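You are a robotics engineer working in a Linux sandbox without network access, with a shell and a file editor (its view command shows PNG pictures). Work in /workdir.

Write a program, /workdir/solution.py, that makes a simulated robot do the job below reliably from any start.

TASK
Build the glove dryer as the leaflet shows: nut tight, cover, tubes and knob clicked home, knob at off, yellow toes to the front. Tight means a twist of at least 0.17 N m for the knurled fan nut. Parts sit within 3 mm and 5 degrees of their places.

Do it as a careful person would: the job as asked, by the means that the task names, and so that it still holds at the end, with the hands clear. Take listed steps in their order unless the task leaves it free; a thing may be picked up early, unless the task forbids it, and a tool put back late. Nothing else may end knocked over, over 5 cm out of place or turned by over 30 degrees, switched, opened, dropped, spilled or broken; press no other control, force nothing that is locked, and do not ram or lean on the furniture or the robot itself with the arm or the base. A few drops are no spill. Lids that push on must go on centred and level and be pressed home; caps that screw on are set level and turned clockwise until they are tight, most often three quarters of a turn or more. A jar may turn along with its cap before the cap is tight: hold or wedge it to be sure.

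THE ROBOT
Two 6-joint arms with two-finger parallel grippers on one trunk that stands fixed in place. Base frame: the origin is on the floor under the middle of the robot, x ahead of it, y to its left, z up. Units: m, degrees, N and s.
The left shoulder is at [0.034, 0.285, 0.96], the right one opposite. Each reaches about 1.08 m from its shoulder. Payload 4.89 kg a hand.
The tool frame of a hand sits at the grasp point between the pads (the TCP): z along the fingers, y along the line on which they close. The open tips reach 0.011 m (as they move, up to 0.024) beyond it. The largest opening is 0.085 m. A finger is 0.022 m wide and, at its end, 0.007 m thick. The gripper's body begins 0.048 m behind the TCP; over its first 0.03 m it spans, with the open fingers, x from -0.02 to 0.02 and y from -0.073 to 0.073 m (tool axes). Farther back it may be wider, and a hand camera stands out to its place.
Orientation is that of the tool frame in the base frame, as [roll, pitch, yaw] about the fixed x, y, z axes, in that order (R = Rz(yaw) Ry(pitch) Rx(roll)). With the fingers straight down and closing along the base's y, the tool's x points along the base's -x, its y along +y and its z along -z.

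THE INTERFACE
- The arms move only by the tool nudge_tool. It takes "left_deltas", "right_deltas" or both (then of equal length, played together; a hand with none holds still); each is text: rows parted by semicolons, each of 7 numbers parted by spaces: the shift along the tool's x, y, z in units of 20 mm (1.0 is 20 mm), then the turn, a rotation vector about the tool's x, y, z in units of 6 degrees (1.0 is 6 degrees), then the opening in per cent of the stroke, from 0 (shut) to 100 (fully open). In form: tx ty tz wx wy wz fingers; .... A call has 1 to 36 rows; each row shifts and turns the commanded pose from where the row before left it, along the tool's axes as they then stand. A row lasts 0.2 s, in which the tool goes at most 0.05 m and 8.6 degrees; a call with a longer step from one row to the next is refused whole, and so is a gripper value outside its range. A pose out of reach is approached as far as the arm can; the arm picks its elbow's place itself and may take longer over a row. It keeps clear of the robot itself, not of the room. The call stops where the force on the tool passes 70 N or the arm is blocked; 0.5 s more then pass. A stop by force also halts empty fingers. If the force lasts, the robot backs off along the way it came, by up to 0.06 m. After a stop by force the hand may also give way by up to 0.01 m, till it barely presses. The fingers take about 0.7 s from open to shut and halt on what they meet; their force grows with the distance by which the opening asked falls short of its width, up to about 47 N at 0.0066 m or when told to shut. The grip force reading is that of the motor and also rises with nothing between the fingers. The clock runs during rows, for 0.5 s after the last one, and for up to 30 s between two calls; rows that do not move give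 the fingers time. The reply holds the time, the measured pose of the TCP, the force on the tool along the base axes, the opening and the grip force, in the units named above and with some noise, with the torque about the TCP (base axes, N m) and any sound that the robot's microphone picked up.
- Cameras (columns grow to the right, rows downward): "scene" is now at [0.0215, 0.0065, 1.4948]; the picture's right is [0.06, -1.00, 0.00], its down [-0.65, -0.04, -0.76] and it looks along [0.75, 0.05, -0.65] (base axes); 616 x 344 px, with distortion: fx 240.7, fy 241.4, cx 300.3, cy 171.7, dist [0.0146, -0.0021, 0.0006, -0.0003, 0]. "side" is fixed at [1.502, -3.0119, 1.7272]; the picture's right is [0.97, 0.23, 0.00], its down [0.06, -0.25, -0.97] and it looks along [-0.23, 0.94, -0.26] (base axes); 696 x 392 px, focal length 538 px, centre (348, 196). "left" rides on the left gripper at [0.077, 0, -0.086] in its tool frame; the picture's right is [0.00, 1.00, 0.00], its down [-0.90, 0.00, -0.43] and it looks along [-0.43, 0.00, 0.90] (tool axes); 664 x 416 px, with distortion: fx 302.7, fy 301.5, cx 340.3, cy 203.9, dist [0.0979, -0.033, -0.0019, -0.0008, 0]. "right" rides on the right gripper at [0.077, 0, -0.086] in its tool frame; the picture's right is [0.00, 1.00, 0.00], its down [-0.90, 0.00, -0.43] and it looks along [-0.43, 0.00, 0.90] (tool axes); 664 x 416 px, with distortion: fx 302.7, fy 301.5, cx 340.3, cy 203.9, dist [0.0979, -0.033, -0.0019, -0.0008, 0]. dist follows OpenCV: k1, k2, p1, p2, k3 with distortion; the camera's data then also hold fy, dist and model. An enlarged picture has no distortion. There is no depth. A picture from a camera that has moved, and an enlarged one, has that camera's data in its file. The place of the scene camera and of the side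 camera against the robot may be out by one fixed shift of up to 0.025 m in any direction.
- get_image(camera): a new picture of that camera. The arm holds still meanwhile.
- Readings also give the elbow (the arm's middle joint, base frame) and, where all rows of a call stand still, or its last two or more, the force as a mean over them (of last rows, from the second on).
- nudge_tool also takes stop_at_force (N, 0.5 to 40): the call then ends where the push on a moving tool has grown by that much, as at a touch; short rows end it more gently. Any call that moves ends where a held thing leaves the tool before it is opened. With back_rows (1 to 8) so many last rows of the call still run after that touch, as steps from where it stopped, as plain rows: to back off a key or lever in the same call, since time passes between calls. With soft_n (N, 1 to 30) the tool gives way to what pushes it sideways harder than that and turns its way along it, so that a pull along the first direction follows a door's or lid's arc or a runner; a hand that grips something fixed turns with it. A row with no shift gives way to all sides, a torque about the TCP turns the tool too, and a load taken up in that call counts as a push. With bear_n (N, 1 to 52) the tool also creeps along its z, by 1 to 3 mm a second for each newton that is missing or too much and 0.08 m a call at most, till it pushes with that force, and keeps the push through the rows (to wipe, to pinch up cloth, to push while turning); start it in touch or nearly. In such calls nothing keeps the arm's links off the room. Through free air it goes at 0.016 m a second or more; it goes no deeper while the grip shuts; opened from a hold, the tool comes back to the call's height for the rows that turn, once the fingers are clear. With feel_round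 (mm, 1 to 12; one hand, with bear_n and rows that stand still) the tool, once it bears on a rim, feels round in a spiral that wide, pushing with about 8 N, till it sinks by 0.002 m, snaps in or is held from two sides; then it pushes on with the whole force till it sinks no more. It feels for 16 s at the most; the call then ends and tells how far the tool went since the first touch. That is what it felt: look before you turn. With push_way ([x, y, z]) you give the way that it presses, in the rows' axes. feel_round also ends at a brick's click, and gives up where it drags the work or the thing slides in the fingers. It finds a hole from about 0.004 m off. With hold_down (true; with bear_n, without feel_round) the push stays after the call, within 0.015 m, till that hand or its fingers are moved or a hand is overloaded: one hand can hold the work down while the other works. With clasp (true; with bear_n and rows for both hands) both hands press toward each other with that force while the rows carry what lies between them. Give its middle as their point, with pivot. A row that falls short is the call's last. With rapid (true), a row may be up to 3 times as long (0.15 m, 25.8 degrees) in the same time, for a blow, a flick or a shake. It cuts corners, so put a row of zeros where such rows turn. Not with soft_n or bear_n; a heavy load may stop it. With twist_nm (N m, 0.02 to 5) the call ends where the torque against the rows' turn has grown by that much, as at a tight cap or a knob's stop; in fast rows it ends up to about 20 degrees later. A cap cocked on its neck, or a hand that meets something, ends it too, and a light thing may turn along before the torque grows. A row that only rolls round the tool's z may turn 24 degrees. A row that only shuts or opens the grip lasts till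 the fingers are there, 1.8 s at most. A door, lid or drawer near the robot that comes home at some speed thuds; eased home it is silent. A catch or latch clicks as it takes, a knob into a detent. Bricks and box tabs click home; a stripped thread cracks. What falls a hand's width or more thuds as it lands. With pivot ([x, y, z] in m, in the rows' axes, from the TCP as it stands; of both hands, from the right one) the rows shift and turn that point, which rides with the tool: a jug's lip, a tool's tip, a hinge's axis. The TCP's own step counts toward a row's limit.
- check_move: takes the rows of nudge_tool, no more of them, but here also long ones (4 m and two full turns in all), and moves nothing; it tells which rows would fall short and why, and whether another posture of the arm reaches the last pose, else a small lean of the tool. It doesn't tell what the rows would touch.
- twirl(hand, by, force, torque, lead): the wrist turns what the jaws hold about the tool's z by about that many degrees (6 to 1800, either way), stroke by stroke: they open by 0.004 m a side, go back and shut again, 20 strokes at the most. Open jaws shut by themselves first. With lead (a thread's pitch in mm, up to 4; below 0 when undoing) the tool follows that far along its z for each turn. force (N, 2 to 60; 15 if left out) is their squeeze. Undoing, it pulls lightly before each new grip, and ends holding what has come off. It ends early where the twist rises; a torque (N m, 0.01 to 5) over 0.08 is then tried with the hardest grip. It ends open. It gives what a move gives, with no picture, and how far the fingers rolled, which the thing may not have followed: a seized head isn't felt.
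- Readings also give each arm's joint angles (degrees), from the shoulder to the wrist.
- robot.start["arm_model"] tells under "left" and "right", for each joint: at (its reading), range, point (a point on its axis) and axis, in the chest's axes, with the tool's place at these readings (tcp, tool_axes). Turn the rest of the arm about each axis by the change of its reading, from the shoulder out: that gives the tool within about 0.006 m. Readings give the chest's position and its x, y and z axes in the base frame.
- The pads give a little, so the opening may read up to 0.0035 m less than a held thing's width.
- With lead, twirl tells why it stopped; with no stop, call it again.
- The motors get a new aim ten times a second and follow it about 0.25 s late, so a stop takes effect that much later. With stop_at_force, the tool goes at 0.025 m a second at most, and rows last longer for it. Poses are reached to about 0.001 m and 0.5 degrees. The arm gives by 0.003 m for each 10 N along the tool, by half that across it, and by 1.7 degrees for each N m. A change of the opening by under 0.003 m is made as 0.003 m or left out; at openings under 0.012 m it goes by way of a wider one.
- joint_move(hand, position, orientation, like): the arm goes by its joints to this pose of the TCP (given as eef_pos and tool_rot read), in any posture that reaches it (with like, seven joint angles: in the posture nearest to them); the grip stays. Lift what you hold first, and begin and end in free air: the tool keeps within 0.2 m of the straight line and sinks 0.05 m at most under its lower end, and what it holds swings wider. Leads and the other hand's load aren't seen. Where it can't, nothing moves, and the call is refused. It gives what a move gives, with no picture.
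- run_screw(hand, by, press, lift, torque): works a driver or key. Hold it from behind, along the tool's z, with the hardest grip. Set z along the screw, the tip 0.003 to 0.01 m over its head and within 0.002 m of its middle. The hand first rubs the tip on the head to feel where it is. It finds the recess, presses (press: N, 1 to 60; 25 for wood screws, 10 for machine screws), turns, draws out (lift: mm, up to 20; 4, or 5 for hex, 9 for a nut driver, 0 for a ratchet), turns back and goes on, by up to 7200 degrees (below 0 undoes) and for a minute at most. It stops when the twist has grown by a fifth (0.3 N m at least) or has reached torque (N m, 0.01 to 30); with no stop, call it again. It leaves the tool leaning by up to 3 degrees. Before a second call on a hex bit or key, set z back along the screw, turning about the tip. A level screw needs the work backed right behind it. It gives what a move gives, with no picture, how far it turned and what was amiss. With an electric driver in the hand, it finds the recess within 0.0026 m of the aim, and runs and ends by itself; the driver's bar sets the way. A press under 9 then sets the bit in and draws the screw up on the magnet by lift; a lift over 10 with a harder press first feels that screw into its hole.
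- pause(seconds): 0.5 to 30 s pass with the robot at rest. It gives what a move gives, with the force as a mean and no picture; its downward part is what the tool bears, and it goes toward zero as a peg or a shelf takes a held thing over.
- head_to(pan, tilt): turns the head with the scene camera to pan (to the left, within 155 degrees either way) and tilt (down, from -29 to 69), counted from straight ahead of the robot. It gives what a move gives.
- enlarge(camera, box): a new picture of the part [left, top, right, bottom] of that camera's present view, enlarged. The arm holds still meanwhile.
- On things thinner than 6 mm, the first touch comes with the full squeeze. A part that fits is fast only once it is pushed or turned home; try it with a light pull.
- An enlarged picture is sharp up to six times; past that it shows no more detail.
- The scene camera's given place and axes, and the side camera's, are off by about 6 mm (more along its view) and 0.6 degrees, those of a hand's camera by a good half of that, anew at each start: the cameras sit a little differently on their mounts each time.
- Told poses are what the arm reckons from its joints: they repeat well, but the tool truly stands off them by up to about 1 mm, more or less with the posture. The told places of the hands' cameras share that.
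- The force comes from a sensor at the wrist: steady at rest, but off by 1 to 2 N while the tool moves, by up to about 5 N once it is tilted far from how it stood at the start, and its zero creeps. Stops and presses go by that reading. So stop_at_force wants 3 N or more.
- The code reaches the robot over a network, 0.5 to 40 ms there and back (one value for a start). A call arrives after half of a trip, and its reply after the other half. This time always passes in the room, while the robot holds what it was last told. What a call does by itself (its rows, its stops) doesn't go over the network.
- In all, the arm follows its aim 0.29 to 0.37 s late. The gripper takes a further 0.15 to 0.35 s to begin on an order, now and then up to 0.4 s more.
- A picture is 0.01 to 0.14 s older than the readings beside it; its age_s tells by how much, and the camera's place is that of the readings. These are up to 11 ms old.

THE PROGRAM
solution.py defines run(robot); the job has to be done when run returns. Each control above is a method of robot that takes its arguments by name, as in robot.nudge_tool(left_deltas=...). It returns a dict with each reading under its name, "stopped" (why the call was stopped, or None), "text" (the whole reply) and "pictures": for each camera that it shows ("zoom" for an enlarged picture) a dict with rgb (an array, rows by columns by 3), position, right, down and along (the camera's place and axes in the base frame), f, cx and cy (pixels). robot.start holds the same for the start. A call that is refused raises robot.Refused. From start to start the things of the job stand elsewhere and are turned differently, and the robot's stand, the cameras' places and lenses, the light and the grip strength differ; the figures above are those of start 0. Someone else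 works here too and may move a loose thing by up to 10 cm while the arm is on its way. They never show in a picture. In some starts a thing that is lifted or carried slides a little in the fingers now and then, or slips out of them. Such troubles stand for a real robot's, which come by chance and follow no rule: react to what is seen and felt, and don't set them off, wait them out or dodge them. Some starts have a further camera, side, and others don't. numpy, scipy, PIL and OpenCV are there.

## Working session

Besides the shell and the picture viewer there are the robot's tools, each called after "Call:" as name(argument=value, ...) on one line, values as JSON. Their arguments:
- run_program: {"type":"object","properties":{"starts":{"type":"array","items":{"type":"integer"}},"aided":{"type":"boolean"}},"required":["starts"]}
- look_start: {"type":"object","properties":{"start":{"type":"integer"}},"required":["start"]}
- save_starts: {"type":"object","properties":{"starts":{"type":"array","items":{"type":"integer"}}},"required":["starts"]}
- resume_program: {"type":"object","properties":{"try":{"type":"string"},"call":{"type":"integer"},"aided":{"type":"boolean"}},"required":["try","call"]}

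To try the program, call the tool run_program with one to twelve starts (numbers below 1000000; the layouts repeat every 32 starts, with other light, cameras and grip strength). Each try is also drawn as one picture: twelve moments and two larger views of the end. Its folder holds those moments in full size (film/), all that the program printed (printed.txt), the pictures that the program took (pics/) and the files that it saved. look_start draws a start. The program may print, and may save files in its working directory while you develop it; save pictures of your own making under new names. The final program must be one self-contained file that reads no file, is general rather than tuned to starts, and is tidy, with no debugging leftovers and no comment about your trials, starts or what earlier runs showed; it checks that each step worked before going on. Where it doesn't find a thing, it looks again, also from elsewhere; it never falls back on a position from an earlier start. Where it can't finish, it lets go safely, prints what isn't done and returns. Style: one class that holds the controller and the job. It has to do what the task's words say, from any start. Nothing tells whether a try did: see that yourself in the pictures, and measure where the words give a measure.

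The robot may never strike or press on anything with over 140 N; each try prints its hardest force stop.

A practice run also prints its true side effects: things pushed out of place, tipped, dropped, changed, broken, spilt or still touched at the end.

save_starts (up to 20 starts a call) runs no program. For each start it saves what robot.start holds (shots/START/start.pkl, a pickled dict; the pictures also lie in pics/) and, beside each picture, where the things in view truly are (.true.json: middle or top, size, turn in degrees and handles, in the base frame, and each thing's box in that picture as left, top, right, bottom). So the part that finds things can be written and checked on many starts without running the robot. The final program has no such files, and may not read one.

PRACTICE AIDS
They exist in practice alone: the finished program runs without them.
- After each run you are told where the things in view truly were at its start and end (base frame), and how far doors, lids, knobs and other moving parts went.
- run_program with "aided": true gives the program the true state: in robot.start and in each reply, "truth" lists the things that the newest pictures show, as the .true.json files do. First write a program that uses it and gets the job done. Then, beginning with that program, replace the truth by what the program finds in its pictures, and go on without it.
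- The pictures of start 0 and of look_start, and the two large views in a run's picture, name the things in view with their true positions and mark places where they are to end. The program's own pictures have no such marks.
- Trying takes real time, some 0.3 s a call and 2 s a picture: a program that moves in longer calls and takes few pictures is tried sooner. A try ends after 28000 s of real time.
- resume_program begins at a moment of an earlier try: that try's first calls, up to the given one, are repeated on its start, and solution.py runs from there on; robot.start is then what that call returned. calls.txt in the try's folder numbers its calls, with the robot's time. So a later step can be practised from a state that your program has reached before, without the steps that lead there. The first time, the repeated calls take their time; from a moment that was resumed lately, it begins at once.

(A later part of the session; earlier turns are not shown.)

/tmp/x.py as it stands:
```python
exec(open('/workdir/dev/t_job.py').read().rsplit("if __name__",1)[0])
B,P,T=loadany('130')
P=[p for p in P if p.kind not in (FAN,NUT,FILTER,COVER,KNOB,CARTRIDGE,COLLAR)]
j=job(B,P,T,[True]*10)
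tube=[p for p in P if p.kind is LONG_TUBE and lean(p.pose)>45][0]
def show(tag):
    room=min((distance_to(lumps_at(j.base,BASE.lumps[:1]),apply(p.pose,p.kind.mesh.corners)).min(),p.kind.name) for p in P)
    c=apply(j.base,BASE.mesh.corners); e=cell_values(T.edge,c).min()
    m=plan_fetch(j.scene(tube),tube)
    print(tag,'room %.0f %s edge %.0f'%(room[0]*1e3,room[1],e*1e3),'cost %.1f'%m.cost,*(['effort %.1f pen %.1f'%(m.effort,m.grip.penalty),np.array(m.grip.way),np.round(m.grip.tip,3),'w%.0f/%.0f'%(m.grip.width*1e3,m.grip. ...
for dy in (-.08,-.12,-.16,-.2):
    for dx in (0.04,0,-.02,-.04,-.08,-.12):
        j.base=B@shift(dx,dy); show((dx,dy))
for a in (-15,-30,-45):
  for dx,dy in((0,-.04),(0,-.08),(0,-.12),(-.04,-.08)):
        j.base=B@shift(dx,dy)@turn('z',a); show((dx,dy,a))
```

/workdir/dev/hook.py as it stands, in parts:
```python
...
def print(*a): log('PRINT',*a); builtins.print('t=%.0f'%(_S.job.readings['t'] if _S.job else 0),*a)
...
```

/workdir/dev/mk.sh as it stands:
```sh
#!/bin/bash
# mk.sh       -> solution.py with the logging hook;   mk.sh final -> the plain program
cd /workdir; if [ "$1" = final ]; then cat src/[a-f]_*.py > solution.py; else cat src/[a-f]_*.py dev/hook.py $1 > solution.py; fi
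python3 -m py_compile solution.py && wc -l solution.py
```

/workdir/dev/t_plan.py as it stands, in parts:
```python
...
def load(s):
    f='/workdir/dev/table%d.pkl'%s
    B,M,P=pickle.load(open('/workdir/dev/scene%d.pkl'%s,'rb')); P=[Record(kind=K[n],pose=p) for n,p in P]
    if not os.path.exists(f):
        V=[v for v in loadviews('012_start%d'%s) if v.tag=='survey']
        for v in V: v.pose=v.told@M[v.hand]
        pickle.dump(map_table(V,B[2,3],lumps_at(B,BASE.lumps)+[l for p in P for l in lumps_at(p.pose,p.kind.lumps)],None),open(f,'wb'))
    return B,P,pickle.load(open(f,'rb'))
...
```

Call:
run_program(starts=[1281,1287,1289,1291,1298,1299,1302,1303,1306,1309])

```text
start 1281: the program ran to its end; ended at 958 s after 478 calls; force stops 0; side effects: none; picture: runs/022_start1281/film.png
truly, at the start (base frame, m): glove dryer base middle [0.89, -0.078, 0.787], turned -89.0 degrees; fan middle [0.887, 0.138, 0.749], turned -4.0 degrees; air filter middle [0.763, 0.453, 0.759], turned 170.0 degrees; scent cartridge middle [0.667, 0.157, 0.76], turned 35.0 degrees; seal collar middle [0.881, 0.244, 0.746], turned -80.0 degrees; boot nozzle middle [0.712, 0.327, 0.77], turned -62.0 degrees; seal collar middle [0.871, 0.452, 0.746], turned -74.0 degrees; boot nozzle middle [0.759, -0.291, 0.77], turned 94.0 degrees; seal collar middle [0.747, 0.236, 0.746], turned -28.0 degrees; glove nozzle middle [0.996, 0.177, 0.781], turned 113.0 degrees; seal collar middle [1.035, 0.303, 0.746], turned -140.0 degrees; glove nozzle middle [0.675, -0.366, 0.781], turned 109.0 degrees; knurled fan nut middle [0.688, 0.055, 0.745], turned -165.0 degrees; fan cover middle [0.736, -0.207, 0.77], turned -178.0 degrees; timer knob middle [0.736, 0.044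, 0.748], turned -90.0 degrees; long air tube middle [0.959, 0.369, 0.758], turned -167.0 degrees
truly, at the end (base frame, m): glove dryer base middle [0.889, -0.078, 0.787], turned -89.0 degrees; fan middle [0.89, -0.078, 0.814], turned 86.0 degrees; air filter middle [0.889, -0.078, 0.82], turned 126.0 degrees; scent cartridge middle [0.962, -0.076, 0.821], turned 90.0 degrees; seal collar middle [0.943, 0.018, 0.807], turned -118.0 degrees; boot nozzle middle [0.927, 0.018, 0.963], turned -90.0 degrees; seal collar middle [0.839, -0.188, 0.807], turned -134.0 degrees; boot nozzle middle [0.93, -0.172, 0.963], turned -90.0 degrees; seal collar middle [0.945, -0.172, 0.807], turned -86.0 degrees; glove nozzle middle [0.838, -0.188, 0.915], turned 91.0 degrees; seal collar middle [0.836, 0.031, 0.807], turned -153.0 degrees; glove nozzle middle [0.836, 0.031, 0.915], turned -90.0 degrees; knurled fan nut middle [0.889, -0.078, 0.828], turned 174.0 degrees; fan cover middle [0.889, -0.078, 0.832], turned -162.0 degrees; timer knob middle [0.821, -0.079, 0.809], turned -91.0 degrees; long air tube middle [0.945, -0.172, 0.883], turned 151.0 degrees
the glove dryer is built

start 1287: the program ran to its end; ended at 1289 s after 751 calls; force stops 0; side effects: none; picture: runs/022_start1287/film.png
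truly, at the start (base frame, m): glove dryer base middle [0.872, -0.173, 0.787], turned -90.0 degrees; fan middle [0.652, 0.153, 0.749], turned -98.0 degrees; air filter middle [0.948, 0.263, 0.759], turned -170.0 degrees; scent cartridge middle [0.925, -0.405, 0.76], turned 156.0 degrees; seal collar middle [0.761, 0.294, 0.746], turned -16.0 degrees; boot nozzle middle [0.912, 0.422, 0.77], turned 68.0 degrees; seal collar middle [0.69, 0.41, 0.746], turned -151.0 degrees; boot nozzle middle [1.073, -0.18, 0.77], turned 62.0 degrees; seal collar middle [0.706, 0.066, 0.746], turned -171.0 degrees; glove nozzle middle [0.787, 0.452, 0.781], turned 91.0 degrees; seal collar middle [0.757, 0.162, 0.746], turned -44.0 degrees; glove nozzle middle [0.707, -0.448, 0.781], turned -10.0 degrees; knurled fan nut middle [0.712, -0.134, 0.745], turned -174.0 degrees; fan cover middle [0.711, -0.323, 0.77], turned 72.0 degrees; timer knob middle [0.665, -0.059, 0.748], turned 10.0 degrees; long air tube middle [1.038, 0.162, 0.81], turned 167.0 degrees
truly, at the end (base frame, m): glove dryer base middle [0.939, -0.172, 0.787], turned -92.0 degrees; fan middle [0.938, -0.173, 0.814], turned -115.0 degrees; air filter middle [0.938, -0.171, 0.82], turned 162.0 degrees; scent cartridge middle [1.013, -0.175, 0.821], turned 88.0 degrees; seal collar middle [0.89, -0.06, 0.807], turned 58.0 degrees; boot nozzle middle [0.975, -0.268, 0.963], turned -92.0 degrees; seal collar middle [0.882, -0.28, 0.807], turned 141.0 degrees; boot nozzle middle [0.982, -0.078, 0.963], turned -92.0 degrees; seal collar middle [0.99, -0.269, 0.807], turned 159.0 degrees; glove nozzle middle [0.882, -0.28, 0.915], turned 88.0 degrees; seal collar middle [0.997, -0.079, 0.807], turned -76.0 degrees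; glove nozzle middle [0.891, -0.061, 0.915], turned 89.0 degrees; knurled fan nut middle [0.939, -0.172, 0.828], turned 175.0 degrees; fan cover middle [0.939, -0.172, 0.832], turned 85.0 degrees; timer knob middle [0.871, -0.169, 0.809], turned -91.0 degrees; long air tube middle [0.99, -0.269, 0.883], turned 134.0 degrees
trying again, as the fingers met something at the collar
trying again, as the glove nozzle slipped out of the fingers
trying again, as the arm does not get to where it is sent
the glove dryer is built

start 1289: the program ran to its end; ended at 1021 s after 528 calls; force stops 0; side effects: none; picture: runs/022_start1289/film.png
truly, at the start (base frame, m): glove dryer base middle [0.861, -0.204, 0.787], turned 89.0 degrees; fan middle [0.709, 0.205, 0.749], turned -34.0 degrees; air filter middle [0.838, 0.411, 0.759], turned 20.0 degrees; scent cartridge middle [0.836, 0.003, 0.76], turned 173.0 degrees; seal collar middle [0.706, 0.407, 0.746], turned 22.0 degrees; boot nozzle middle [0.848, 0.302, 0.77], turned 139.0 degrees; seal collar middle [0.744, 0.012, 0.746], turned 96.0 degrees; boot nozzle middle [0.806, -0.427, 0.77], turned 98.0 degrees; seal collar middle [0.744, 0.288, 0.746], turned -78.0 degrees; glove nozzle middle [0.987, 0.174, 0.781], turned 55.0 degrees; seal collar middle [0.692, 0.113, 0.746], turned -25.0 degrees; glove nozzle middle [0.677, -0.475, 0.781], turned -127.0 degrees; knurled fan nut middle [0.773, 0.109, 0.745], turned -112.0 degrees; fan cover middle [0.693, -0.247, 0.77], turned 173.0 degrees; timer knob middle [0.675, -0.104, 0.748], turned -48.0 degrees; long air tube middle [0.971, 0.281, 0.81], turned 165.0 degrees
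truly, at the end (base frame, m): glove dryer base middle [0.86, -0.204, 0.787], turned 89.0 degrees; fan middle [0.86, -0.204, 0.814], turned -66.0 degrees; air filter middle [0.861, -0.205, 0.82], turned -71.0 degrees; scent cartridge middle [0.788, -0.202, 0.821], turned 89.0 degrees; seal collar middle [0.91, -0.315, 0.807], turned -55.0 degrees; boot nozzle middle [0.818, -0.299, 0.963], turned 89.0 degrees; seal collar middle [0.808, -0.107, 0.807], turned 36.0 degrees; boot nozzle middle [0.823, -0.109, 0.963], turned 88.0 degrees; seal collar middle [0.803, -0.298, 0.807], turned -94.0 degrees; glove nozzle middle [0.909, -0.315, 0.915], turned -91.0 degrees; seal collar middle [0.915, -0.096, 0.807], turned -40.0 degrees; glove nozzle middle [0.914, -0.096, 0.915], turned -91.0 degrees; knurled fan nut middle [0.86, -0.204, 0.828], turned -153.0 degrees; fan cover middle [0.86, -0.204, 0.832], turned 172.0 degrees; timer knob middle [0.928, -0.206, 0.809], turned 88.0 degrees; long air tube middle [0.803, -0.298, 0.883], turned 119.0 degrees
the glove dryer is built

start 1291: the program ran to its end; ended at 1012 s after 504 calls; force stops 0; side effects: none; picture: runs/022_start1291/film.png
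truly, at the start (base frame, m): glove dryer base middle [0.854, -0.208, 0.787], turned -91.0 degrees; air filter middle [0.873, 0.296, 0.759], turned -17.0 degrees; scent cartridge middle [0.873, 0.01, 0.76], turned 62.0 degrees; seal collar middle [0.673, 0.189, 0.746], turned -177.0 degrees; boot nozzle middle [0.696, 0.445, 0.77], turned -134.0 degrees; seal collar middle [1.077, 0.407, 0.746], turned 159.0 degrees; boot nozzle middle [0.839, -0.408, 0.77], turned -83.0 degrees; seal collar middle [0.749, 0.344, 0.746], turned -44.0 degrees; glove nozzle middle [0.803, 0.103, 0.781], turned 43.0 degrees; seal collar middle [0.679, 0.087, 0.746], turned 173.0 degrees; glove nozzle middle [0.714, -0.446, 0.781], turned -109.0 degrees; knurled fan nut middle [0.748, 0.017, 0.745], turned -28.0 degrees; fan cover middle [0.681, -0.257, 0.77], turned -171.0 degrees; timer knob middle [0.705, -0.09, 0.748], turned -48.0 degrees; long air tube middle [0.976, 0.221, 0.758], turned -166.0 degrees; long air tube middle [0.877, -0.461, 0.758], turned -106.0 degrees
truly, at the end (base frame, m): glove dryer base middle [0.852, -0.208, 0.787], turned -91.0 degrees; air filter middle [0.852, -0.207, 0.82], turned -17.0 degrees; scent cartridge middle [0.925, -0.21, 0.821], turned 89.0 degrees; seal collar middle [0.905, -0.304, 0.807], turned 164.0 degrees; boot nozzle middle [0.893, -0.114, 0.963], turned -91.0 degrees; seal collar middle [0.802, -0.097, 0.807], turned 111.0 degrees; boot nozzle middle [0.889, -0.304, 0.963], turned -91.0 degrees; seal collar middle [0.797, -0.317, 0.807], turned -92.0 degrees; glove nozzle middle [0.798, -0.316, 0.915], turned -91.0 degrees; seal collar middle [0.909, -0.115, 0.807], turned 142.0 degrees; glove nozzle middle [0.803, -0.097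, 0.915], turned -91.0 degrees; knurled fan nut middle [0.852, -0.208, 0.828], turned -69.0 degrees; fan cover middle [0.852, -0.208, 0.832], turned -172.0 degrees; timer knob middle [0.784, -0.206, 0.809], turned -90.0 degrees; long air tube middle [0.909, -0.114, 0.883], turned 149.0 degrees; long air tube middle [0.905, -0.304, 0.883], turned 160.0 degrees
the glove dryer is built

start 1298: the program ran to its end; ended at 1367 s after 752 calls; force stops 0; side effects: none; picture: runs/022_start1298/film.png
truly, at the start (base frame, m): glove dryer base middle [0.867, -0.184, 0.787], turned -95.0 degrees; fan middle [0.723, 0.073, 0.749], turned 168.0 degrees; air filter middle [0.846, 0.313, 0.759], turned -131.0 degrees; scent cartridge middle [1.021, -0.144, 0.76], turned 1.0 degrees; seal collar middle [0.689, 0.355, 0.746], turned 137.0 degrees; boot nozzle middle [0.786, 0.428, 0.77], turned 127.0 degrees; seal collar middle [1.027, 0.02, 0.746], turned 64.0 degrees; boot nozzle middle [1.127, -0.297, 0.77], turned 1.0 degrees; seal collar middle [0.691, 0.171, 0.746], turned 149.0 degrees; glove nozzle middle [0.81, 0.021, 0.781], turned 12.0 degrees; seal collar middle [0.772, 0.147, 0.746], turned 24.0 degrees; glove nozzle middle [0.851, -0.418, 0.781], turned -70.0 degrees; knurled fan nut middle [0.685, -0.016, 0.745], turned -180.0 degrees; fan cover middle [0.679, -0.232, 0.77], turned -150.0 degrees; timer knob middle [0.69, -0.123, 0.748], turned -27.0 degrees; long air tube middle [1.008, 0.259, 0.758], turned 21.0 degrees
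truly, at the end (base frame, m): glove dryer base middle [0.865, -0.227, 0.787], turned -93.0 degrees; fan middle [0.864, -0.227, 0.814], turned -149.0 degrees; air filter middle [0.865, -0.227, 0.82], turned -152.0 degrees; scent cartridge middle [0.937, -0.232, 0.821], turned -92.0 degrees; seal collar middle [0.819, -0.114, 0.807], turned 88.0 degrees; boot nozzle middle [0.899, -0.324, 0.963], turned -93.0 degrees; seal collar middle [0.806, -0.333, 0.807], turned -77.0 degrees; boot nozzle middle [0.91, -0.134, 0.963], turned -94.0 degrees; seal collar middle [0.925, -0.135, 0.807], turned 116.0 degrees; glove nozzle middle [0.82, -0.114, 0.915], turned 87.0 degrees; seal collar middle [0.914, -0.325, 0.807], turned -21.0 degrees; glove nozzle middle [0.807, -0.333, 0.915], turned 87.0 degrees; knurled fan nut middle [0.865, -0.227, 0.828], turned -167.0 degrees; fan cover middle [0.865, -0.227, 0.832], turned -150.0 degrees; timer knob middle [0.797, -0.223, 0.809], turned -95.0 degrees; long air tube middle [0.914, -0.325, 0.883], turned 132.0 degrees
trying again, as the base is not where it was
trying again, as the boot nozzle slipped out of the fingers
the glove dryer is built

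start 1299: the program ran to its end; ended at 1418 s after 915 calls; force stops 0; side effects: none; picture: runs/022_start1299/film.png
truly, at the start (base frame, m): glove dryer base middle [0.888, -0.186, 0.787], turned -85.0 degrees; fan middle [0.745, 0.218, 0.749], turned -130.0 degrees; air filter middle [0.772, 0.367, 0.759], turned -142.0 degrees; scent cartridge middle [0.765, -0.408, 0.76], turned -79.0 degrees; seal collar middle [0.686, 0.393, 0.746], turned -79.0 degrees; boot nozzle middle [0.862, 0.399, 0.77], turned -7.0 degrees; seal collar middle [0.725, 0.121, 0.746], turned 180.0 degrees; boot nozzle middle [0.848, -0.438, 0.77], turned 173.0 degrees; seal collar middle [0.885, 0.264, 0.746], turned 3.0 degrees; glove nozzle middle [0.666, 0.195, 0.781], turned -69.0 degrees; seal collar middle [0.686, -0.186, 0.746], turned -3.0 degrees; glove nozzle middle [0.681, -0.373, 0.781], turned -163.0 degrees; knurled fan nut middle [0.644, -0.044, 0.745], turned 164.0 degrees; fan cover middle [0.719, -0.287, 0.77], turned 174.0 degrees; timer knob middle [0.712, -0.117, 0.748], turned -93.0 degrees; long air tube middle [0.949, 0.27, 0.758], turned -176.0 degrees
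truly, at the end (base frame, m): glove dryer base middle [0.887, -0.187, 0.787], turned -89.0 degrees; fan middle [0.886, -0.187, 0.814], turned 172.0 degrees; air filter middle [0.888, -0.187, 0.82], turned 174.0 degrees; scent cartridge middle [0.961, -0.186, 0.821], turned -89.0 degrees; seal collar middle [0.833, -0.078, 0.807], turned -5.0 degrees; boot nozzle middle [0.929, -0.281, 0.963], turned -90.0 degrees; seal collar middle [0.944, -0.281, 0.807], turned 61.0 degrees; boot nozzle middle [0.926, -0.092, 0.963], turned -88.0 degrees; seal collar middle [0.838, -0.298, 0.807], turned -42.0 degrees; glove nozzle middle [0.838, -0.298, 0.915], turned 88.0 degrees; seal collar middle [0.94, -0.092, 0.807], turned -164.0 degrees; glove nozzle middle [0.833, -0.079, 0.915], turned -89.0 degrees; knurled fan nut middle [0.887, -0.187, 0.828], turned 132.0 degrees; fan cover middle [0.887, -0.187, 0.832], turned 175.0 degrees; timer knob middle [0.819, -0.189, 0.809], turned -89.0 degrees; long air tube middle [0.944, -0.281, 0.883], turned 170.0 degrees
trying again, as the fan nut slipped out of the fingers
trying again, as the fan nut slipped out of the fingers
trying again, as the collar slipped out of the fingers
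trying again, as the glove nozzle slipped out of the fingers
trying again, as the glove nozzle slipped out of the fingers
the glove dryer is built

start 1302: the program ran to its end; ended at 1091 s after 530 calls; force stops 0; side effects: none; picture: runs/022_start1302/film.png
truly, at the start (base frame, m): glove dryer base middle [0.881, -0.119, 0.787], turned -90.0 degrees; fan middle [0.852, 0.129, 0.749], turned -1.0 degrees; air filter middle [0.773, 0.375, 0.759], turned -156.0 degrees; scent cartridge middle [1.062, -0.115, 0.76], turned -141.0 degrees; seal collar middle [0.682, 0.423, 0.746], turned 74.0 degrees; boot nozzle middle [0.916, 0.474, 0.77], turned 121.0 degrees; seal collar middle [0.706, 0.173, 0.746], turned 81.0 degrees; boot nozzle middle [0.911, -0.362, 0.77], turned -138.0 degrees; seal collar middle [0.664, 0.324, 0.746], turned -32.0 degrees; glove nozzle middle [0.75, 0.282, 0.781], turned -152.0 degrees; seal collar middle [0.924, 0.186, 0.746], turned -152.0 degrees; glove nozzle middle [0.697, -0.332, 0.781], turned -94.0 degrees; knurled fan nut middle [0.727, 0.037, 0.745], turned 178.0 degrees; fan cover middle [0.707, -0.175, 0.77], turned -118.0 degrees; timer knob middle [0.663, -0.029, 0.748], turned -77.0 degrees; long air tube middle [0.936, 0.332, 0.758], turned -112.0 degrees
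truly, at the end (base frame, m): glove dryer base middle [0.881, -0.119, 0.787], turned -90.0 degrees; fan middle [0.882, -0.119, 0.814], turned -16.0 degrees; air filter middle [0.882, -0.119, 0.82], turned -156.0 degrees; scent cartridge middle [0.955, -0.118, 0.822], turned -89.0 degrees; seal collar middle [0.829, -0.01, 0.807], turned 44.0 degrees; boot nozzle middle [0.922, -0.214, 0.963], turned -90.0 degrees; seal collar middle [0.938, -0.214, 0.807], turned 51.0 degrees; boot nozzle middle [0.92, -0.025, 0.963], turned -88.0 degrees; seal collar middle [0.935, -0.024, 0.807], turned -61.0 degrees; glove nozzle middle [0.829, -0.009, 0.915], turned 90.0 degrees; seal collar middle [0.83, -0.23, 0.807], turned -121.0 degrees; glove nozzle middle [0.831, -0.231, 0.915], turned 90.0 degrees; knurled fan nut middle [0.881, -0.119, 0.828], turned 153.0 degrees; fan cover middle [0.881, -0.119, 0.832], turned -117.0 degrees; timer knob middle [0.813, -0.12, 0.809], turned -90.0 degrees; long air tube middle [0.937, -0.214, 0.883], turned -168.0 degrees
trying again, as the boot nozzle sits awkwardly in the fingers
the glove dryer is built

start 1303: the program ran to its end; ended at 2074 s after 1866 calls; force stops 0; side effects: dryer boot1 on the floor; dryer glove0 on the floor; picture: runs/022_start1303/film.png
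truly, at the start (base frame, m): glove dryer base middle [0.87, -0.175, 0.787], turned -90.0 degrees; fan middle [0.658, 0.045, 0.749], turned -162.0 degrees; air filter middle [0.698, 0.357, 0.759], turned 16.0 degrees; scent cartridge middle [0.708, -0.387, 0.76], turned 101.0 degrees; seal collar middle [0.733, 0.451, 0.746], turned 166.0 degrees; boot nozzle middle [0.885, 0.437, 0.77], turned 75.0 degrees; seal collar middle [0.793, 0.037, 0.746], turned -17.0 degrees; boot nozzle middle [1.094, -0.218, 0.77], turned -117.0 degrees; seal collar middle [0.84, 0.345, 0.746], turned -160.0 degrees; glove nozzle middle [0.799, 0.205, 0.781], turned 173.0 degrees; seal collar middle [0.71, 0.252, 0.746], turned -107.0 degrees; glove nozzle middle [0.62, -0.433, 0.781], turned 150.0 degrees; knurled fan nut middle [0.717, 0.077, 0.745], turned -41.0 degrees; fan cover middle [0.794, -0.426, 0.77], turned -167.0 degrees; timer knob middle [0.711, -0.148, 0.748], turned -42.0 degrees; long air tube middle [0.956, 0.314, 0.81], turned 167.0 degrees
truly, at the end (base frame, m): glove dryer base middle [0.87, -0.175, 0.787], turned -90.0 degrees; fan middle [0.87, -0.175, 0.814], turned -175.0 degrees; air filter middle [0.87, -0.176, 0.82], turned -14.0 degrees; scent cartridge middle [0.944, -0.176, 0.821], turned 90.0 degrees; seal collar middle [0.817, -0.065, 0.807], turned 119.0 degrees; boot nozzle middle [0.885, 0.437, 0.77], turned 75.0 degrees; seal collar middle [0.925, -0.27, 0.807], turned -76.0 degrees; boot nozzle middle [0.267, -0.268, 0.02], turned 92.0 degrees; seal collar middle [0.818, -0.285, 0.807], turned 154.0 degrees; glove nozzle middle [0.532, -0.164, 0.016], turned -163.0 degrees; seal collar middle [0.925, -0.081, 0.807], turned -136.0 degrees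; glove nozzle middle [0.818, -0.066, 0.915], turned -90.0 degrees; knurled fan nut middle [0.87, -0.175, 0.828], turned -66.0 degrees; fan cover middle [0.87, -0.175, 0.832], turned -136.0 degrees; timer knob middle [0.802, -0.175, 0.809], turned -89.0 degrees; long air tube middle [0.925, -0.08, 0.883], turned 137.0 degrees
trying again, as the boot nozzle slipped out of the fingers
trying again, as the short tube slipped out of the fingers
trying again, as the glove nozzle slipped out of the fingers
trying again, as no glove nozzle is in sight
trying again, as no glove nozzle is in sight
trying again, as no glove nozzle is in sight
trying again, as no glove nozzle is in sight
trying again, as no glove nozzle is in sight
trying again, as no glove nozzle is in sight
trying again, as no glove nozzle is in sight
trying again, as no glove nozzle is in sight
trying again, as no glove nozzle is in sight
trying again, as no glove nozzle is in sight
stopped, as too many tries have failed; not done: glove nozzle, boot nozzle, boot nozzle

start 1306: the program ran to its end; ended at 1070 s after 594 calls; force stops 0; side effects: none; picture: runs/022_start1306/film.png
truly, at the start (base frame, m): glove dryer base middle [0.867, -0.069, 0.787], turned -93.0 degrees; fan middle [0.665, 0.281, 0.749], turned -174.0 degrees; air filter middle [0.913, 0.516, 0.759], turned 12.0 degrees; scent cartridge middle [0.874, -0.275, 0.76], turned 11.0 degrees; seal collar middle [0.859, 0.346, 0.746], turned 81.0 degrees; boot nozzle middle [0.767, 0.439, 0.77], turned -93.0 degrees; seal collar middle [0.977, 0.236, 0.746], turned 155.0 degrees; boot nozzle middle [0.813, -0.298, 0.77], turned 5.0 degrees; seal collar middle [0.699, -0.09, 0.746], turned 49.0 degrees;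 glove nozzle middle [1.034, 0.026, 0.781], turned -94.0 degrees; seal collar middle [0.769, 0.363, 0.746], turned 40.0 degrees; glove nozzle middle [0.73, -0.326, 0.781], turned 127.0 degrees; knurled fan nut middle [0.698, 0.115, 0.745], turned 171.0 degrees; fan cover middle [0.688, -0.197, 0.77], turned 31.0 degrees; timer knob middle [0.68, 0.059, 0.748], turned -54.0 degrees; long air tube middle [0.999, 0.37, 0.758], turned 133.0 degrees
truly, at the end (base frame, m): glove dryer base middle [0.866, -0.069, 0.787], turned -93.0 degrees; fan middle [0.865, -0.07, 0.814], turned 154.0 degrees; air filter middle [0.865, -0.07, 0.82], turned 54.0 degrees; scent cartridge middle [0.938, -0.074, 0.821], turned 87.0 degrees; seal collar middle [0.926, 0.023, 0.807], turned -165.0 degrees; boot nozzle middle [0.911, 0.023, 0.963], turned -93.0 degrees; seal collar middle [0.82, 0.043, 0.807], turned 141.0 degrees; boot nozzle middle [0.9, -0.166, 0.963], turned -93.0 degrees; seal collar middle [0.916, -0.167, 0.807], turned 1.0 degrees; glove nozzle middle [0.82, 0.042, 0.915], turned -94.0 degrees; seal collar middle [0.808, -0.176, 0.807], turned -175.0 degrees; glove nozzle middle [0.808, -0.177, 0.915], turned -93.0 degrees; knurled fan nut middle [0.866, -0.069, 0.828], turned 146.0 degrees; fan cover middle [0.866, -0.069, 0.832], turned 28.0 degrees; timer knob middle [0.798, -0.066, 0.809], turned -92.0 degrees; long air tube middle [0.926, 0.023, 0.883], turned 163.0 degrees
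trying again, as the collar slipped out of the fingers
the glove dryer is built

start 1309: the program ran to its end; ended at 1235 s after 628 calls; force stops 0; side effects: none; picture: runs/022_start1309/film.png
truly, at the start (base frame, m): glove dryer base middle [0.937, -0.21, 0.787], turned 177.0 degrees; fan middle [0.832, 0.026, 0.749], turned 108.0 degrees; air filter middle [0.654, 0.143, 0.759], turned 103.0 degrees; scent cartridge middle [0.725, -0.253, 0.76], turned 4.0 degrees; seal collar middle [0.685, 0.415, 0.746], turned -81.0 degrees; boot nozzle middle [0.818, 0.367, 0.77], turned -58.0 degrees; seal collar middle [1.009, 0.341, 0.746], turned -161.0 degrees; boot nozzle middle [0.667, -0.432, 0.77], turned 15.0 degrees; seal collar middle [0.958, 0.424, 0.746], turned 155.0 degrees; glove nozzle middle [0.756, 0.202, 0.781], turned -74.0 degrees; seal collar middle [0.659, 0.287, 0.746], turned -38.0 degrees; glove nozzle middle [0.848, -0.411, 0.781], turned 92.0 degrees; knurled fan nut middle [0.72, 0.06, 0.745], turned 47.0 degrees; fan cover middle [0.672, -0.324, 0.77], turned -175.0 degrees; timer knob middle [0.721, -0.055, 0.748], turned -77.0 degrees; long air tube middle [0.968, 0.185, 0.758], turned -95.0 degrees
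truly, at the end (base frame, m): glove dryer base middle [0.936, -0.21, 0.787], turned 177.0 degrees; fan middle [0.936, -0.211, 0.814], turned 105.0 degrees; air filter middle [0.936, -0.211, 0.82], turned 87.0 degrees; scent cartridge middle [0.933, -0.283, 0.821], turned -3.0 degrees; seal collar middle [1.029, -0.271, 0.807], turned -159.0 degrees; boot nozzle middle [0.84, -0.246, 0.963], turned 177.0 degrees; seal collar middle [0.829, -0.153, 0.807], turned -168.0 degrees; boot nozzle middle [1.03, -0.255, 0.963], turned 176.0 degrees; seal collar middle [0.839, -0.261, 0.807], turned 46.0 degrees; glove nozzle middle [0.829, -0.153, 0.915], turned 176.0 degrees; seal collar middle [1.048, -0.164, 0.807], turned -132.0 degrees; glove nozzle middle [1.049, -0.165, 0.915], turned 180.0 degrees; knurled fan nut middle [0.936, -0.21, 0.828], turned 29.0 degrees; fan cover middle [0.936, -0.21, 0.832], turned -163.0 degrees; timer knob middle [0.94, -0.143, 0.809], turned 178.0 degrees; long air tube middle [1.028, -0.27, 0.883], turned -123.0 degrees
trying again, as the collar slipped out of the fingers
trying again, as the glove nozzle sits awkwardly in the fingers
trying again, as the glove nozzle sits awkwardly in the fingers
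the glove dryer is built
```

```bash
cd /workdir && cp solution.py dev/final_022.py && cp -r src dev/src_022; ls runs/022_start1303 runs/022_start1303/film; ls runs/022_start1303/pics | wc -l; head -c 1200 runs/022_start1303/calls.txt; echo; grep -n -i "left the tool\|thud\|slip" runs/022_start1303/calls.txt | cut -c1-300; cat dev/falls.py | head -30
```

```text
runs/022_start1303:
calls.txt
film
film.png
pics
printed.txt
solution.py

runs/022_start1303/film:
00_0s.png
01_42s.png
02_99s.png
03_172s.png
04_349s.png
05_505s.png
06_627s.png
07_860s.png
08_1217s.png
09_1497s.png
10_1772s.png
11_2074s.png
2502
1 1.9 s nudge_tool
2 1.9 s enlarge
3 1.9 s enlarge
4 2.0 s enlarge
5 2.0 s enlarge
6 4.0 s nudge_tool
7 4.0 s enlarge
8 4.0 s enlarge
9 4.1 s enlarge
10 4.1 s enlarge
11 5.8 s nudge_tool
12 5.8 s enlarge
13 5.8 s enlarge
14 5.9 s enlarge
15 5.9 s enlarge
16 7.5 s nudge_tool
17 7.5 s enlarge
18 7.5 s enlarge
19 7.5 s enlarge
20 7.5 s enlarge
21 9.3 s nudge_tool
22 9.3 s enlarge
23 9.3 s enlarge
24 9.3 s enlarge
25 9.4 s enlarge
26 11.3 s nudge_tool
27 11.3 s enlarge
28 11.3 s enlarge
29 11.4 s enlarge
30 11.4 s enlarge
31 13.3 s nudge_tool
32 13.3 s enlarge
33 13.3 s enlarge
34 13.4 s enlarge
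35 13.4 s enlarge
36 15.1 s nudge_tool
37 15.1 s enlarge
38 15.2 s enlarge
39 15.2 s enlarge
40 15.3 s enlarge
41 20.7 s nudge_tool
42 20.7 s enlarge
43 20.7 s enlarge
44 23.6 s nudge_tool
45 23.7 s enlarge
46 23.7 s enlarge
47 25.6 s nudge_tool
48 25.6 s enlarge
49 28.4 s nudge_tool
50 28.4 s enlarge
51 33.3 s nudge_tool
52 37.0 s nudge_tool
53 37.0 s enlarge
54 37.0 s enlarge
55 40.1 s nudge_tool
56 40.1 s enlarge
57 40.2 s enlarge
58 42.2 s nudge_tool
59 42.2 s enlarge
60 45.1 s nudge_tool
61 45.1 s enlarge
62 68.0 s nudge_tool
63 68.0 s enlarge
64 68.9 s nudge_tool
65 71.0 s nudge_tool
66 7
import re,glob,pickle,numpy as np,sys
N={'glove dryer base':'base','knurled fan nut':'fan nut','air filter':'filter','fan cover':'cover','timer knob':'knob','scent cartridge':'cartridge','seal collar':'collar','short air tube':'short tube','long air tube':'long tube'}
for f in sorted(glob.glob('runs/01[6-9]_start*/log.txt')+glob.glob('runs/02*_start*/log.txt')):
    L=open(f).read().splitlines()
    for i,l in enumerate(L):
        m=re.match(r'PRINT trying again, as the (.*) slipped',l)
        if not m: continue
        kind=m.group(1)
        j=max(k for k in range(i) if re.match(r' *#\d+',L[k]))
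        p=re.search(r'<([-\d.]+) ([-\d.]+) ([-\d.]+) l(\d+)',L[j]); tool=np.array([float(x) for x in p.groups()[:3]])
        k=max(k for k in range(i) if L[k].startswith('next_move'))
        mv=re.findall(r'<([-\d.]+) ([-\d.]+) ([-\d.]+) l(\d+)',L[k]); mv=np.array(mv,float)
        foot=tool[2]-mv[1,2]
        # next listing of parts
        try: t=next(k for k in range(i,len(L)) if re.match(r' *base <',L[k]))
        except StopIteration: continue
        prev=[k for k in range(i) if re.match(r' *base <',L[k])][-1]
        def parts(t):
            out=[]
            for l in L[t+1:]:
                q=re.match(r' *\[(.*?) <([-\d.]+) ([-\d.]+) ([-\d.]+) l(\d+)',l)
                if not q: break
                if q.group(1)==kind: out.append([float(x) for x in q.groups()[1:]])
            return np.array(out).reshape(-1,4)
        a,b=parts(prev),parts(t)
        new=[r for r in b if not len(a) or np.hypot(*(a[:,:2]-r[:2]).T).min()>0.006]
        d=['(%.2f %.2f %.3f l%d) %.0fmm'%(*r,1e3*np.hypot(*(r[:2]-tool[:2]))) for r in new]
        print(f[5:17],'%-12s'%kind,'at %.2f %.2f up %3.0f'%(*tool[:2],foot*1e3),'l%d'%mv[0,3],'L' if 'left the tool' in L[j] else '-','->',d or 'GONE/same')
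```

```bash
cd /workdir && ls runs/022_start1303/pics | sed -n '1,6p'; python3 - <<'EOF'
import glob,json,re,numpy as np
fs=sorted(glob.glob('/workdir/runs/022_start1303/pics/*.json'),key=lambda f:int(re.findall(r'/(\d+)_',f)[-1]))
print(len(fs)); print(json.load(open(fs[50])))
EOF
echo 'MAX_SWEEPS=9' > /tmp/x.py; dev/mk.sh /tmp/x.py
```

```text
000_left.json
000_left.png
000_right.json
000_right.png
000_scene.json
000_scene.png
1251
{'position': [0.4234, -0.1805, 1.2068], 'right': [-0.0203, 0.9998, -0.0037], 'down': [0.9034, 0.02, 0.4284], 'along': [0.4284, 0.0054, -0.9036], 'f': 517.5, 'cx': 554.6, 'cy': 336.0, 'age_s': 0.039}
2235 solution.py
```

Call:
run_program(starts=[1303,1299], aided=true)

```text
start 1303: the program ran to its end; ended at 1329 s after 790 calls; force stops 0; side effects: none; picture: runs/023_start1303/film.png
truly, at the start (base frame, m): glove dryer base middle [0.87, -0.175, 0.787], turned -90.0 degrees; fan middle [0.658, 0.045, 0.749], turned -162.0 degrees; air filter middle [0.698, 0.357, 0.759], turned 16.0 degrees; scent cartridge middle [0.708, -0.387, 0.76], turned 101.0 degrees; seal collar middle [0.733, 0.451, 0.746], turned 166.0 degrees; boot nozzle middle [0.885, 0.437, 0.77], turned 75.0 degrees; seal collar middle [0.793, 0.037, 0.746], turned -17.0 degrees; boot nozzle middle [1.094, -0.218, 0.77], turned -117.0 degrees; seal collar middle [0.84, 0.345, 0.746], turned -160.0 degrees; glove nozzle middle [0.799, 0.205, 0.781], turned 173.0 degrees; seal collar middle [0.71, 0.252, 0.746], turned -107.0 degrees; glove nozzle middle [0.62, -0.433, 0.781], turned 150.0 degrees; knurled fan nut middle [0.717, 0.077, 0.745], turned -41.0 degrees; fan cover middle [0.794, -0.426, 0.77], turned -167.0 degrees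; timer knob middle [0.711, -0.148, 0.748], turned -42.0 degrees; long air tube middle [0.956, 0.314, 0.81], turned 167.0 degrees
truly, at the end (base frame, m): glove dryer base middle [0.869, -0.175, 0.787], turned -90.0 degrees; fan middle [0.869, -0.175, 0.814], turned -173.0 degrees; air filter middle [0.869, -0.176, 0.82], turned -14.0 degrees; scent cartridge middle [0.942, -0.174, 0.821], turned 89.0 degrees; seal collar middle [0.817, -0.285, 0.807], turned 105.0 degrees; boot nozzle middle [0.909, -0.08, 0.963], turned -89.0 degrees; seal collar middle [0.924, -0.27, 0.807], turned -75.0 degrees; boot nozzle middle [1.122, -0.159, 0.77], turned -130.0 degrees; seal collar middle [0.816, -0.065, 0.807], turned 163.0 degrees; glove nozzle middle [0.818, -0.285, 0.915], turned 91.0 degrees; seal collar middle [0.923, -0.08, 0.807], turned -135.0 degrees; glove nozzle middle [0.816, -0.065, 0.915], turned -90.0 degrees; knurled fan nut middle [0.869, -0.175, 0.828], turned -67.0 degrees; fan cover middle [0.869, -0.175, 0.832], turned -136.0 degrees; timer knob middle [0.801, -0.176, 0.809], turned -89.0 degrees; long air tube middle [0.923, -0.08, 0.883], turned 138.0 degrees
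t=63 trying again, as the boot nozzle is not where it was seen
t=410 trying again, as the cartridge slipped out of the fingers
t=700 trying again, as the collar slipped out of the fingers
t=1167 trying again, as no boot nozzle can be brought to its place
t=1200 trying again, as no boot nozzle can be brought to its place
t=1228 trying again, as no boot nozzle can be brought to its place
t=1258 trying again, as no boot nozzle can be brought to its place
t=1286 trying again, as no boot nozzle can be brought to its place
t=1314 trying again, as no boot nozzle can be brought to its place
t=1314 stopped, as DEV: enough sweeps; not done: boot nozzle

start 1299: the program ran to its end; ended at 921 s after 655 calls; force stops 0; side effects: none; picture: runs/023_start1299/film.png
truly, at the start (base frame, m): glove dryer base middle [0.888, -0.186, 0.787], turned -85.0 degrees; fan middle [0.745, 0.218, 0.749], turned -130.0 degrees; air filter middle [0.772, 0.367, 0.759], turned -142.0 degrees; scent cartridge middle [0.765, -0.408, 0.76], turned -79.0 degrees; seal collar middle [0.686, 0.393, 0.746], turned -79.0 degrees; boot nozzle middle [0.862, 0.399, 0.77], turned -7.0 degrees; seal collar middle [0.725, 0.121, 0.746], turned 180.0 degrees; boot nozzle middle [0.848, -0.438, 0.77], turned 173.0 degrees; seal collar middle [0.885, 0.264, 0.746], turned 3.0 degrees; glove nozzle middle [0.666, 0.195, 0.781], turned -69.0 degrees; seal collar middle [0.686, -0.186, 0.746], turned -3.0 degrees; glove nozzle middle [0.681, -0.373, 0.781], turned -163.0 degrees; knurled fan nut middle [0.644, -0.044, 0.745], turned 164.0 degrees; fan cover middle [0.719, -0.287, 0.77], turned 174.0 degrees; timer knob middle [0.712, -0.117, 0.748], turned -93.0 degrees; long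 air tube middle [0.949, 0.27, 0.758], turned -176.0 degrees
truly, at the end (base frame, m): glove dryer base middle [0.887, -0.186, 0.787], turned -85.0 degrees; fan middle [0.887, -0.187, 0.814], turned -169.0 degrees; air filter middle [0.888, -0.185, 0.82], turned 178.0 degrees; scent cartridge middle [0.96, -0.181, 0.821], turned -86.0 degrees; seal collar middle [0.826, -0.081, 0.807], turned -120.0 degrees; boot nozzle middle [0.862, 0.399, 0.77], turned -7.0 degrees; seal collar middle [0.95, -0.276, 0.807], turned -161.0 degrees; boot nozzle middle [0.848, -0.438, 0.77], turned 173.0 degrees; seal collar middle [0.844, -0.3, 0.807], turned -34.0 degrees; glove nozzle middle [0.666, 0.195, 0.781], turned -69.0 degrees; seal collar middle [0.934, -0.087, 0.807], turned -13.0 degrees; glove nozzle middle [0.681, -0.373, 0.781], turned -163.0 degrees; knurled fan nut middle [0.887, -0.186, 0.828], turned 148.0 degrees; fan cover middle [0.887, -0.186, 0.832], turned 179.0 degrees; timer knob middle [0.819, -0.192, 0.809], turned -86.0 degrees; long air tube middle [0.935, -0.087, 0.883], turned 140.0 degrees
t=621 trying again, as the long tube slipped out of the fingers
t=775 trying again, as no long tube is in sight
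t=855 trying again, as no long tube is in sight
t=908 stopped, as DEV: enough sweeps; not done: short tube, short tube, long tube, glove nozzle, glove nozzle, boot nozzle, boot nozzle
```

```bash
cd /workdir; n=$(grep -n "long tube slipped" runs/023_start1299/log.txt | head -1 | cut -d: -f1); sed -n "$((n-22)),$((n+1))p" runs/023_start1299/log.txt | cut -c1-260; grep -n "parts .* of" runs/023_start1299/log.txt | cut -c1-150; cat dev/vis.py
```

```text
  find_at_place() = fit(sup 0.76 match 0.88 seen 90 vals [ -1.    0.8 -11.   -0.2  -0.4  -0.    1.5] beside 1.3 above 1.0 lean 0.4 turned 0.0) 
    AT collar [79] est-true [-0.2 -1.4  0.8] yaw -0.0
next_move([4]) = MOVE(long tube right <1.0251 -0.4165 0.7398 l0 h-15> tool<1.0207 -0.4153 0.8661 l160 h165> w36 -> <0.9356 -0.0894 0.8128 l0 h20> tool<0.9314 -0.0909 0.9391 l160 h-160> cost 3.2 site) cpu 1.3
pick(MOVE(long tube right <1.0251 -0.4165 0.7398 l0 h-15> tool<1.0207 -0.4153 0.8661 l160 h165> w36 -> <0.9356 -0.0894 0.8128 l0 h20> tool<0.9314 -0.0909 0.9391 l160 h-160> cost 3.2 site))
  park(left)
    plan_route() = route(room 44 cost 0.82 ) 
    #282 t604  L16 <0.4203 0.4499 1.1204 l180 h-180> w62.0/62.0 g0 F[0 0 0]  
  plan_route() = route(room 35 cost 0.75 ) 
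  #283 t608  R14 <0.9996 -0.4099 0.9251 l160 h165> w50.0/50.0 g0 F[-1  1 -1]  
  look_at_part(right, [long tube <1.0251 -0.4165 0.7398 l0 h-15>])
    see [view80] fit(sup 0.61 match 0.50 seen 111 vals [-0.5  0.7 -0.   0.   0.  -0.  -0.1])
    see [view80] fit(sup 0.61 match 0.50 seen 111 vals [ 3.4 -6.2  0.   0.   0.   0.  -0. ])
    now [long tube <1.0245 -0.4157 0.7398 l0 h-15>] truth-
  #285 t610  R1 <1.0047 -0.4100 0.9058 l160 h165> w50.0/50.0 g0 F[-1  0  0]  
  #286 t612  R9 <1.0201 -0.4135 0.8651 l160 h165> w50.0/50.0 g0 F[-1  0  0] {'stop_at_force': 6} 
  #287 t614  R3 <1.0201 -0.4136 0.8654 l160 h165> w34.8/0.0 g38 F[-1  0  0]  
  #288 t616  R5 <1.0203 -0.4145 0.8803 l160 h165> w34.8/0.0 g39 F[-1  1 -1] {'stop_at_force': 8} 
install([long tube <-0.0950 0.0550 0.0730 l0 h0>], <0.9356 -0.0894 0.8128 l0 h20>)
  bring_over(<0.9356 -0.0894 0.8128 l0 h20>, 0.053)
    plan_route() = route(room 15 cost 1.88 <0.9502 -0.4149 0.9204 l160 h165> <0.8554 -0.2202 1.0355 l160 h-178>) cpu 2.2
    #289 t620  R4 <0.9502 -0.4150 0.9202 l160 h165> w34.8/0.0 g39 F[-1  1  0]  
    #290 t621  R10 <0.8962 -0.3039 0.9856 l160 h174> w0.0/0.0 g32 F[-1  1 -1]  STOP stopped in row 6 (right hand): the held thing left the tool; the commanded pose is now the measured one
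PRINT trying again, as the long tube slipped out of the fingers
free_hands()
40:  base <0.8884 -0.1868 0.7398 l0 h-85> est-true [ 0.4 -0.8 -0.2] yaw -0.4 parts 18 of 18
524:  base <0.8883 -0.1868 0.7398 l0 h-85> est-true [ 0.2 -0.8 -0.2] yaw 0.5 parts 7 of 8
544:  base <0.8882 -0.1869 0.7398 l0 h-85> est-true [ 0.2 -0.9 -0.2] yaw 0.6 parts 7 of 8
568:  base <0.8881 -0.1869 0.7398 l0 h-85> est-true [ 0.1 -0.9 -0.2] yaw 0.6 parts 7 of 8
659:  base <0.8879 -0.1865 0.7398 l0 h-85> est-true [ 0.9 -0.5 -0.2] yaw -0.2 parts 6 of 7
678:  base <0.8882 -0.1866 0.7398 l0 h-85> est-true [ 1.2 -0.6 -0.2] yaw -0.2 parts 6 of 7
701:  base <0.8881 -0.1867 0.7398 l0 h-85> est-true [ 1.1 -0.7 -0.2] yaw -0.3 parts 6 of 7
723:  base <0.8880 -0.1865 0.7398 l0 h-85> est-true [ 1.  -0.5 -0.2] yaw -0.3 parts 6 of 7
742:  base <0.8880 -0.1867 0.7398 l0 h-85> est-true [ 1.  -0.7 -0.2] yaw -0.2 parts 6 of 7
import pickle,json,sys,time,glob
import os
os.environ['OMP_NUM_THREADS']='1'; os.environ['OPENBLAS_NUM_THREADS']='1'
for _f in sorted(glob.glob('/workdir/src/[a-f]_*.py')): exec(compile(open(_f).read(),_f,'exec'))
np.set_printoptions(suppress=True,linewidth=170,precision=4)
def mkview(p):
    v=make_view(p,p['hand'],p['tool'],p['width']); v.tag=p.get('tag'); v.width=p['width']; v.truth=p.get('truth'); v.rgb=v.pyramid[1]
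    if 'pose' in p: v.pose=p['pose']
    return v
def loadviews(d): return [mkview(p) for p in pickle.load(open(f'/workdir/runs/{d}/views.pkl','rb'))]
def overlay(view,items,scale=1,count=900,crop=None,flip=True,hiding=()):
    im=cv2.resize(np.ascontiguousarray(view.rgb[...,::-1]),None,fx=scale,fy=scale,interpolation=cv2.INTER_CUBIC)
    allp=[]
    for mesh,pose in items:
        T=inverse(view.pose)@pose
        if apply(T,mesh.corners)[:,2].max()<0.02: continue
        p,n=outline(mesh,T,view,count,screens_in(view,hiding))
        px=(project(view,apply(T,p))+0.5)*scale-0.5; allp.append(px)
        for u,v in np.rint(px).astype(int): im[v,u]=(255,0,255)
    if crop:
        c=np.vstack(allp[:1]) if allp and len(allp[0]) else np.array([view.size*scale/2]); c=(c.min(0)+c.max(0))/2; im=cv2.getRectSubPix(im,crop,(float(int(c[0]))+.5,float(int(c[1]))+.5))
    return np.ascontiguousarray(im[::-1,::-1]) if flip else im
def label(im,t): cv2.putText(im,t,(2,13),0,.45,(255,255,255),3); cv2.putText(im,t,(2,13),0,.45,(0,0,0),1); return im
def sheet(ims,cols,out='/tmp/a.png'):
    h=max(i.shape[0] for i in ims); w=max(i.shape[1] for i in ims)
    W=np.zeros((h*((len(ims)+cols-1)//cols),w*cols,3),np.uint8)
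    for k,i in enumerate(ims): W[k//cols*h:k//cols*h+i.shape[0],k%cols*w:k%cols*w+i.shape[1]]=i
    cv2.imwrite(out,W)
def truth(s):
    th={}
    for f in glob.glob(f'/workdir/shots/{s%32}/pics/*.true.json'):
        for t in json.load(open(f))['things']: th[(t['name'],tuple(t['centre']))]=t
    return list(th.values())
NAMES={'glove dryer base':BASE,'fan':FAN,'knurled fan nut':NUT,'air filter':FILTER,'fan cover':COVER,'timer knob':KNOB,'scent cartridge':CARTRIDGE,'seal collar':COLLAR,'short air tube':SHORT_TUBE,'long air tube':LONG_TUBE,'glove nozzle':GLOVE,'boot nozzle':BOOT}
WANTED=[s.kind for st in leaflet_steps() for s in st]
K={k.name:k for k in WANTED}
def rv(run,n):
    p=pickle.load(open(f'/workdir/runs/{run}/v/{n:03d}.pkl','rb')); p['rgb']=cv2.imdecode(p['jpg'],1)
    v=mkview(p); v.p=p; v.n=n
    if p['mounts']: v.pose=v.told@p['mounts'][v.hand]
    return v
def crop_at(v,pt,size=(300,240),scale=1,items=(),hiding=()):
    im=overlay(v,items,scale,flip=False,hiding=hiding); c=(project(v,apply(inverse(v.pose),[pt]))[0]+.5)*scale
    return np.ascontiguousarray(cv2.getRectSubPix(im,size,(float(int(c[0]))+.5,float(int(c[1]))+.5))[::-1,::-1])
```

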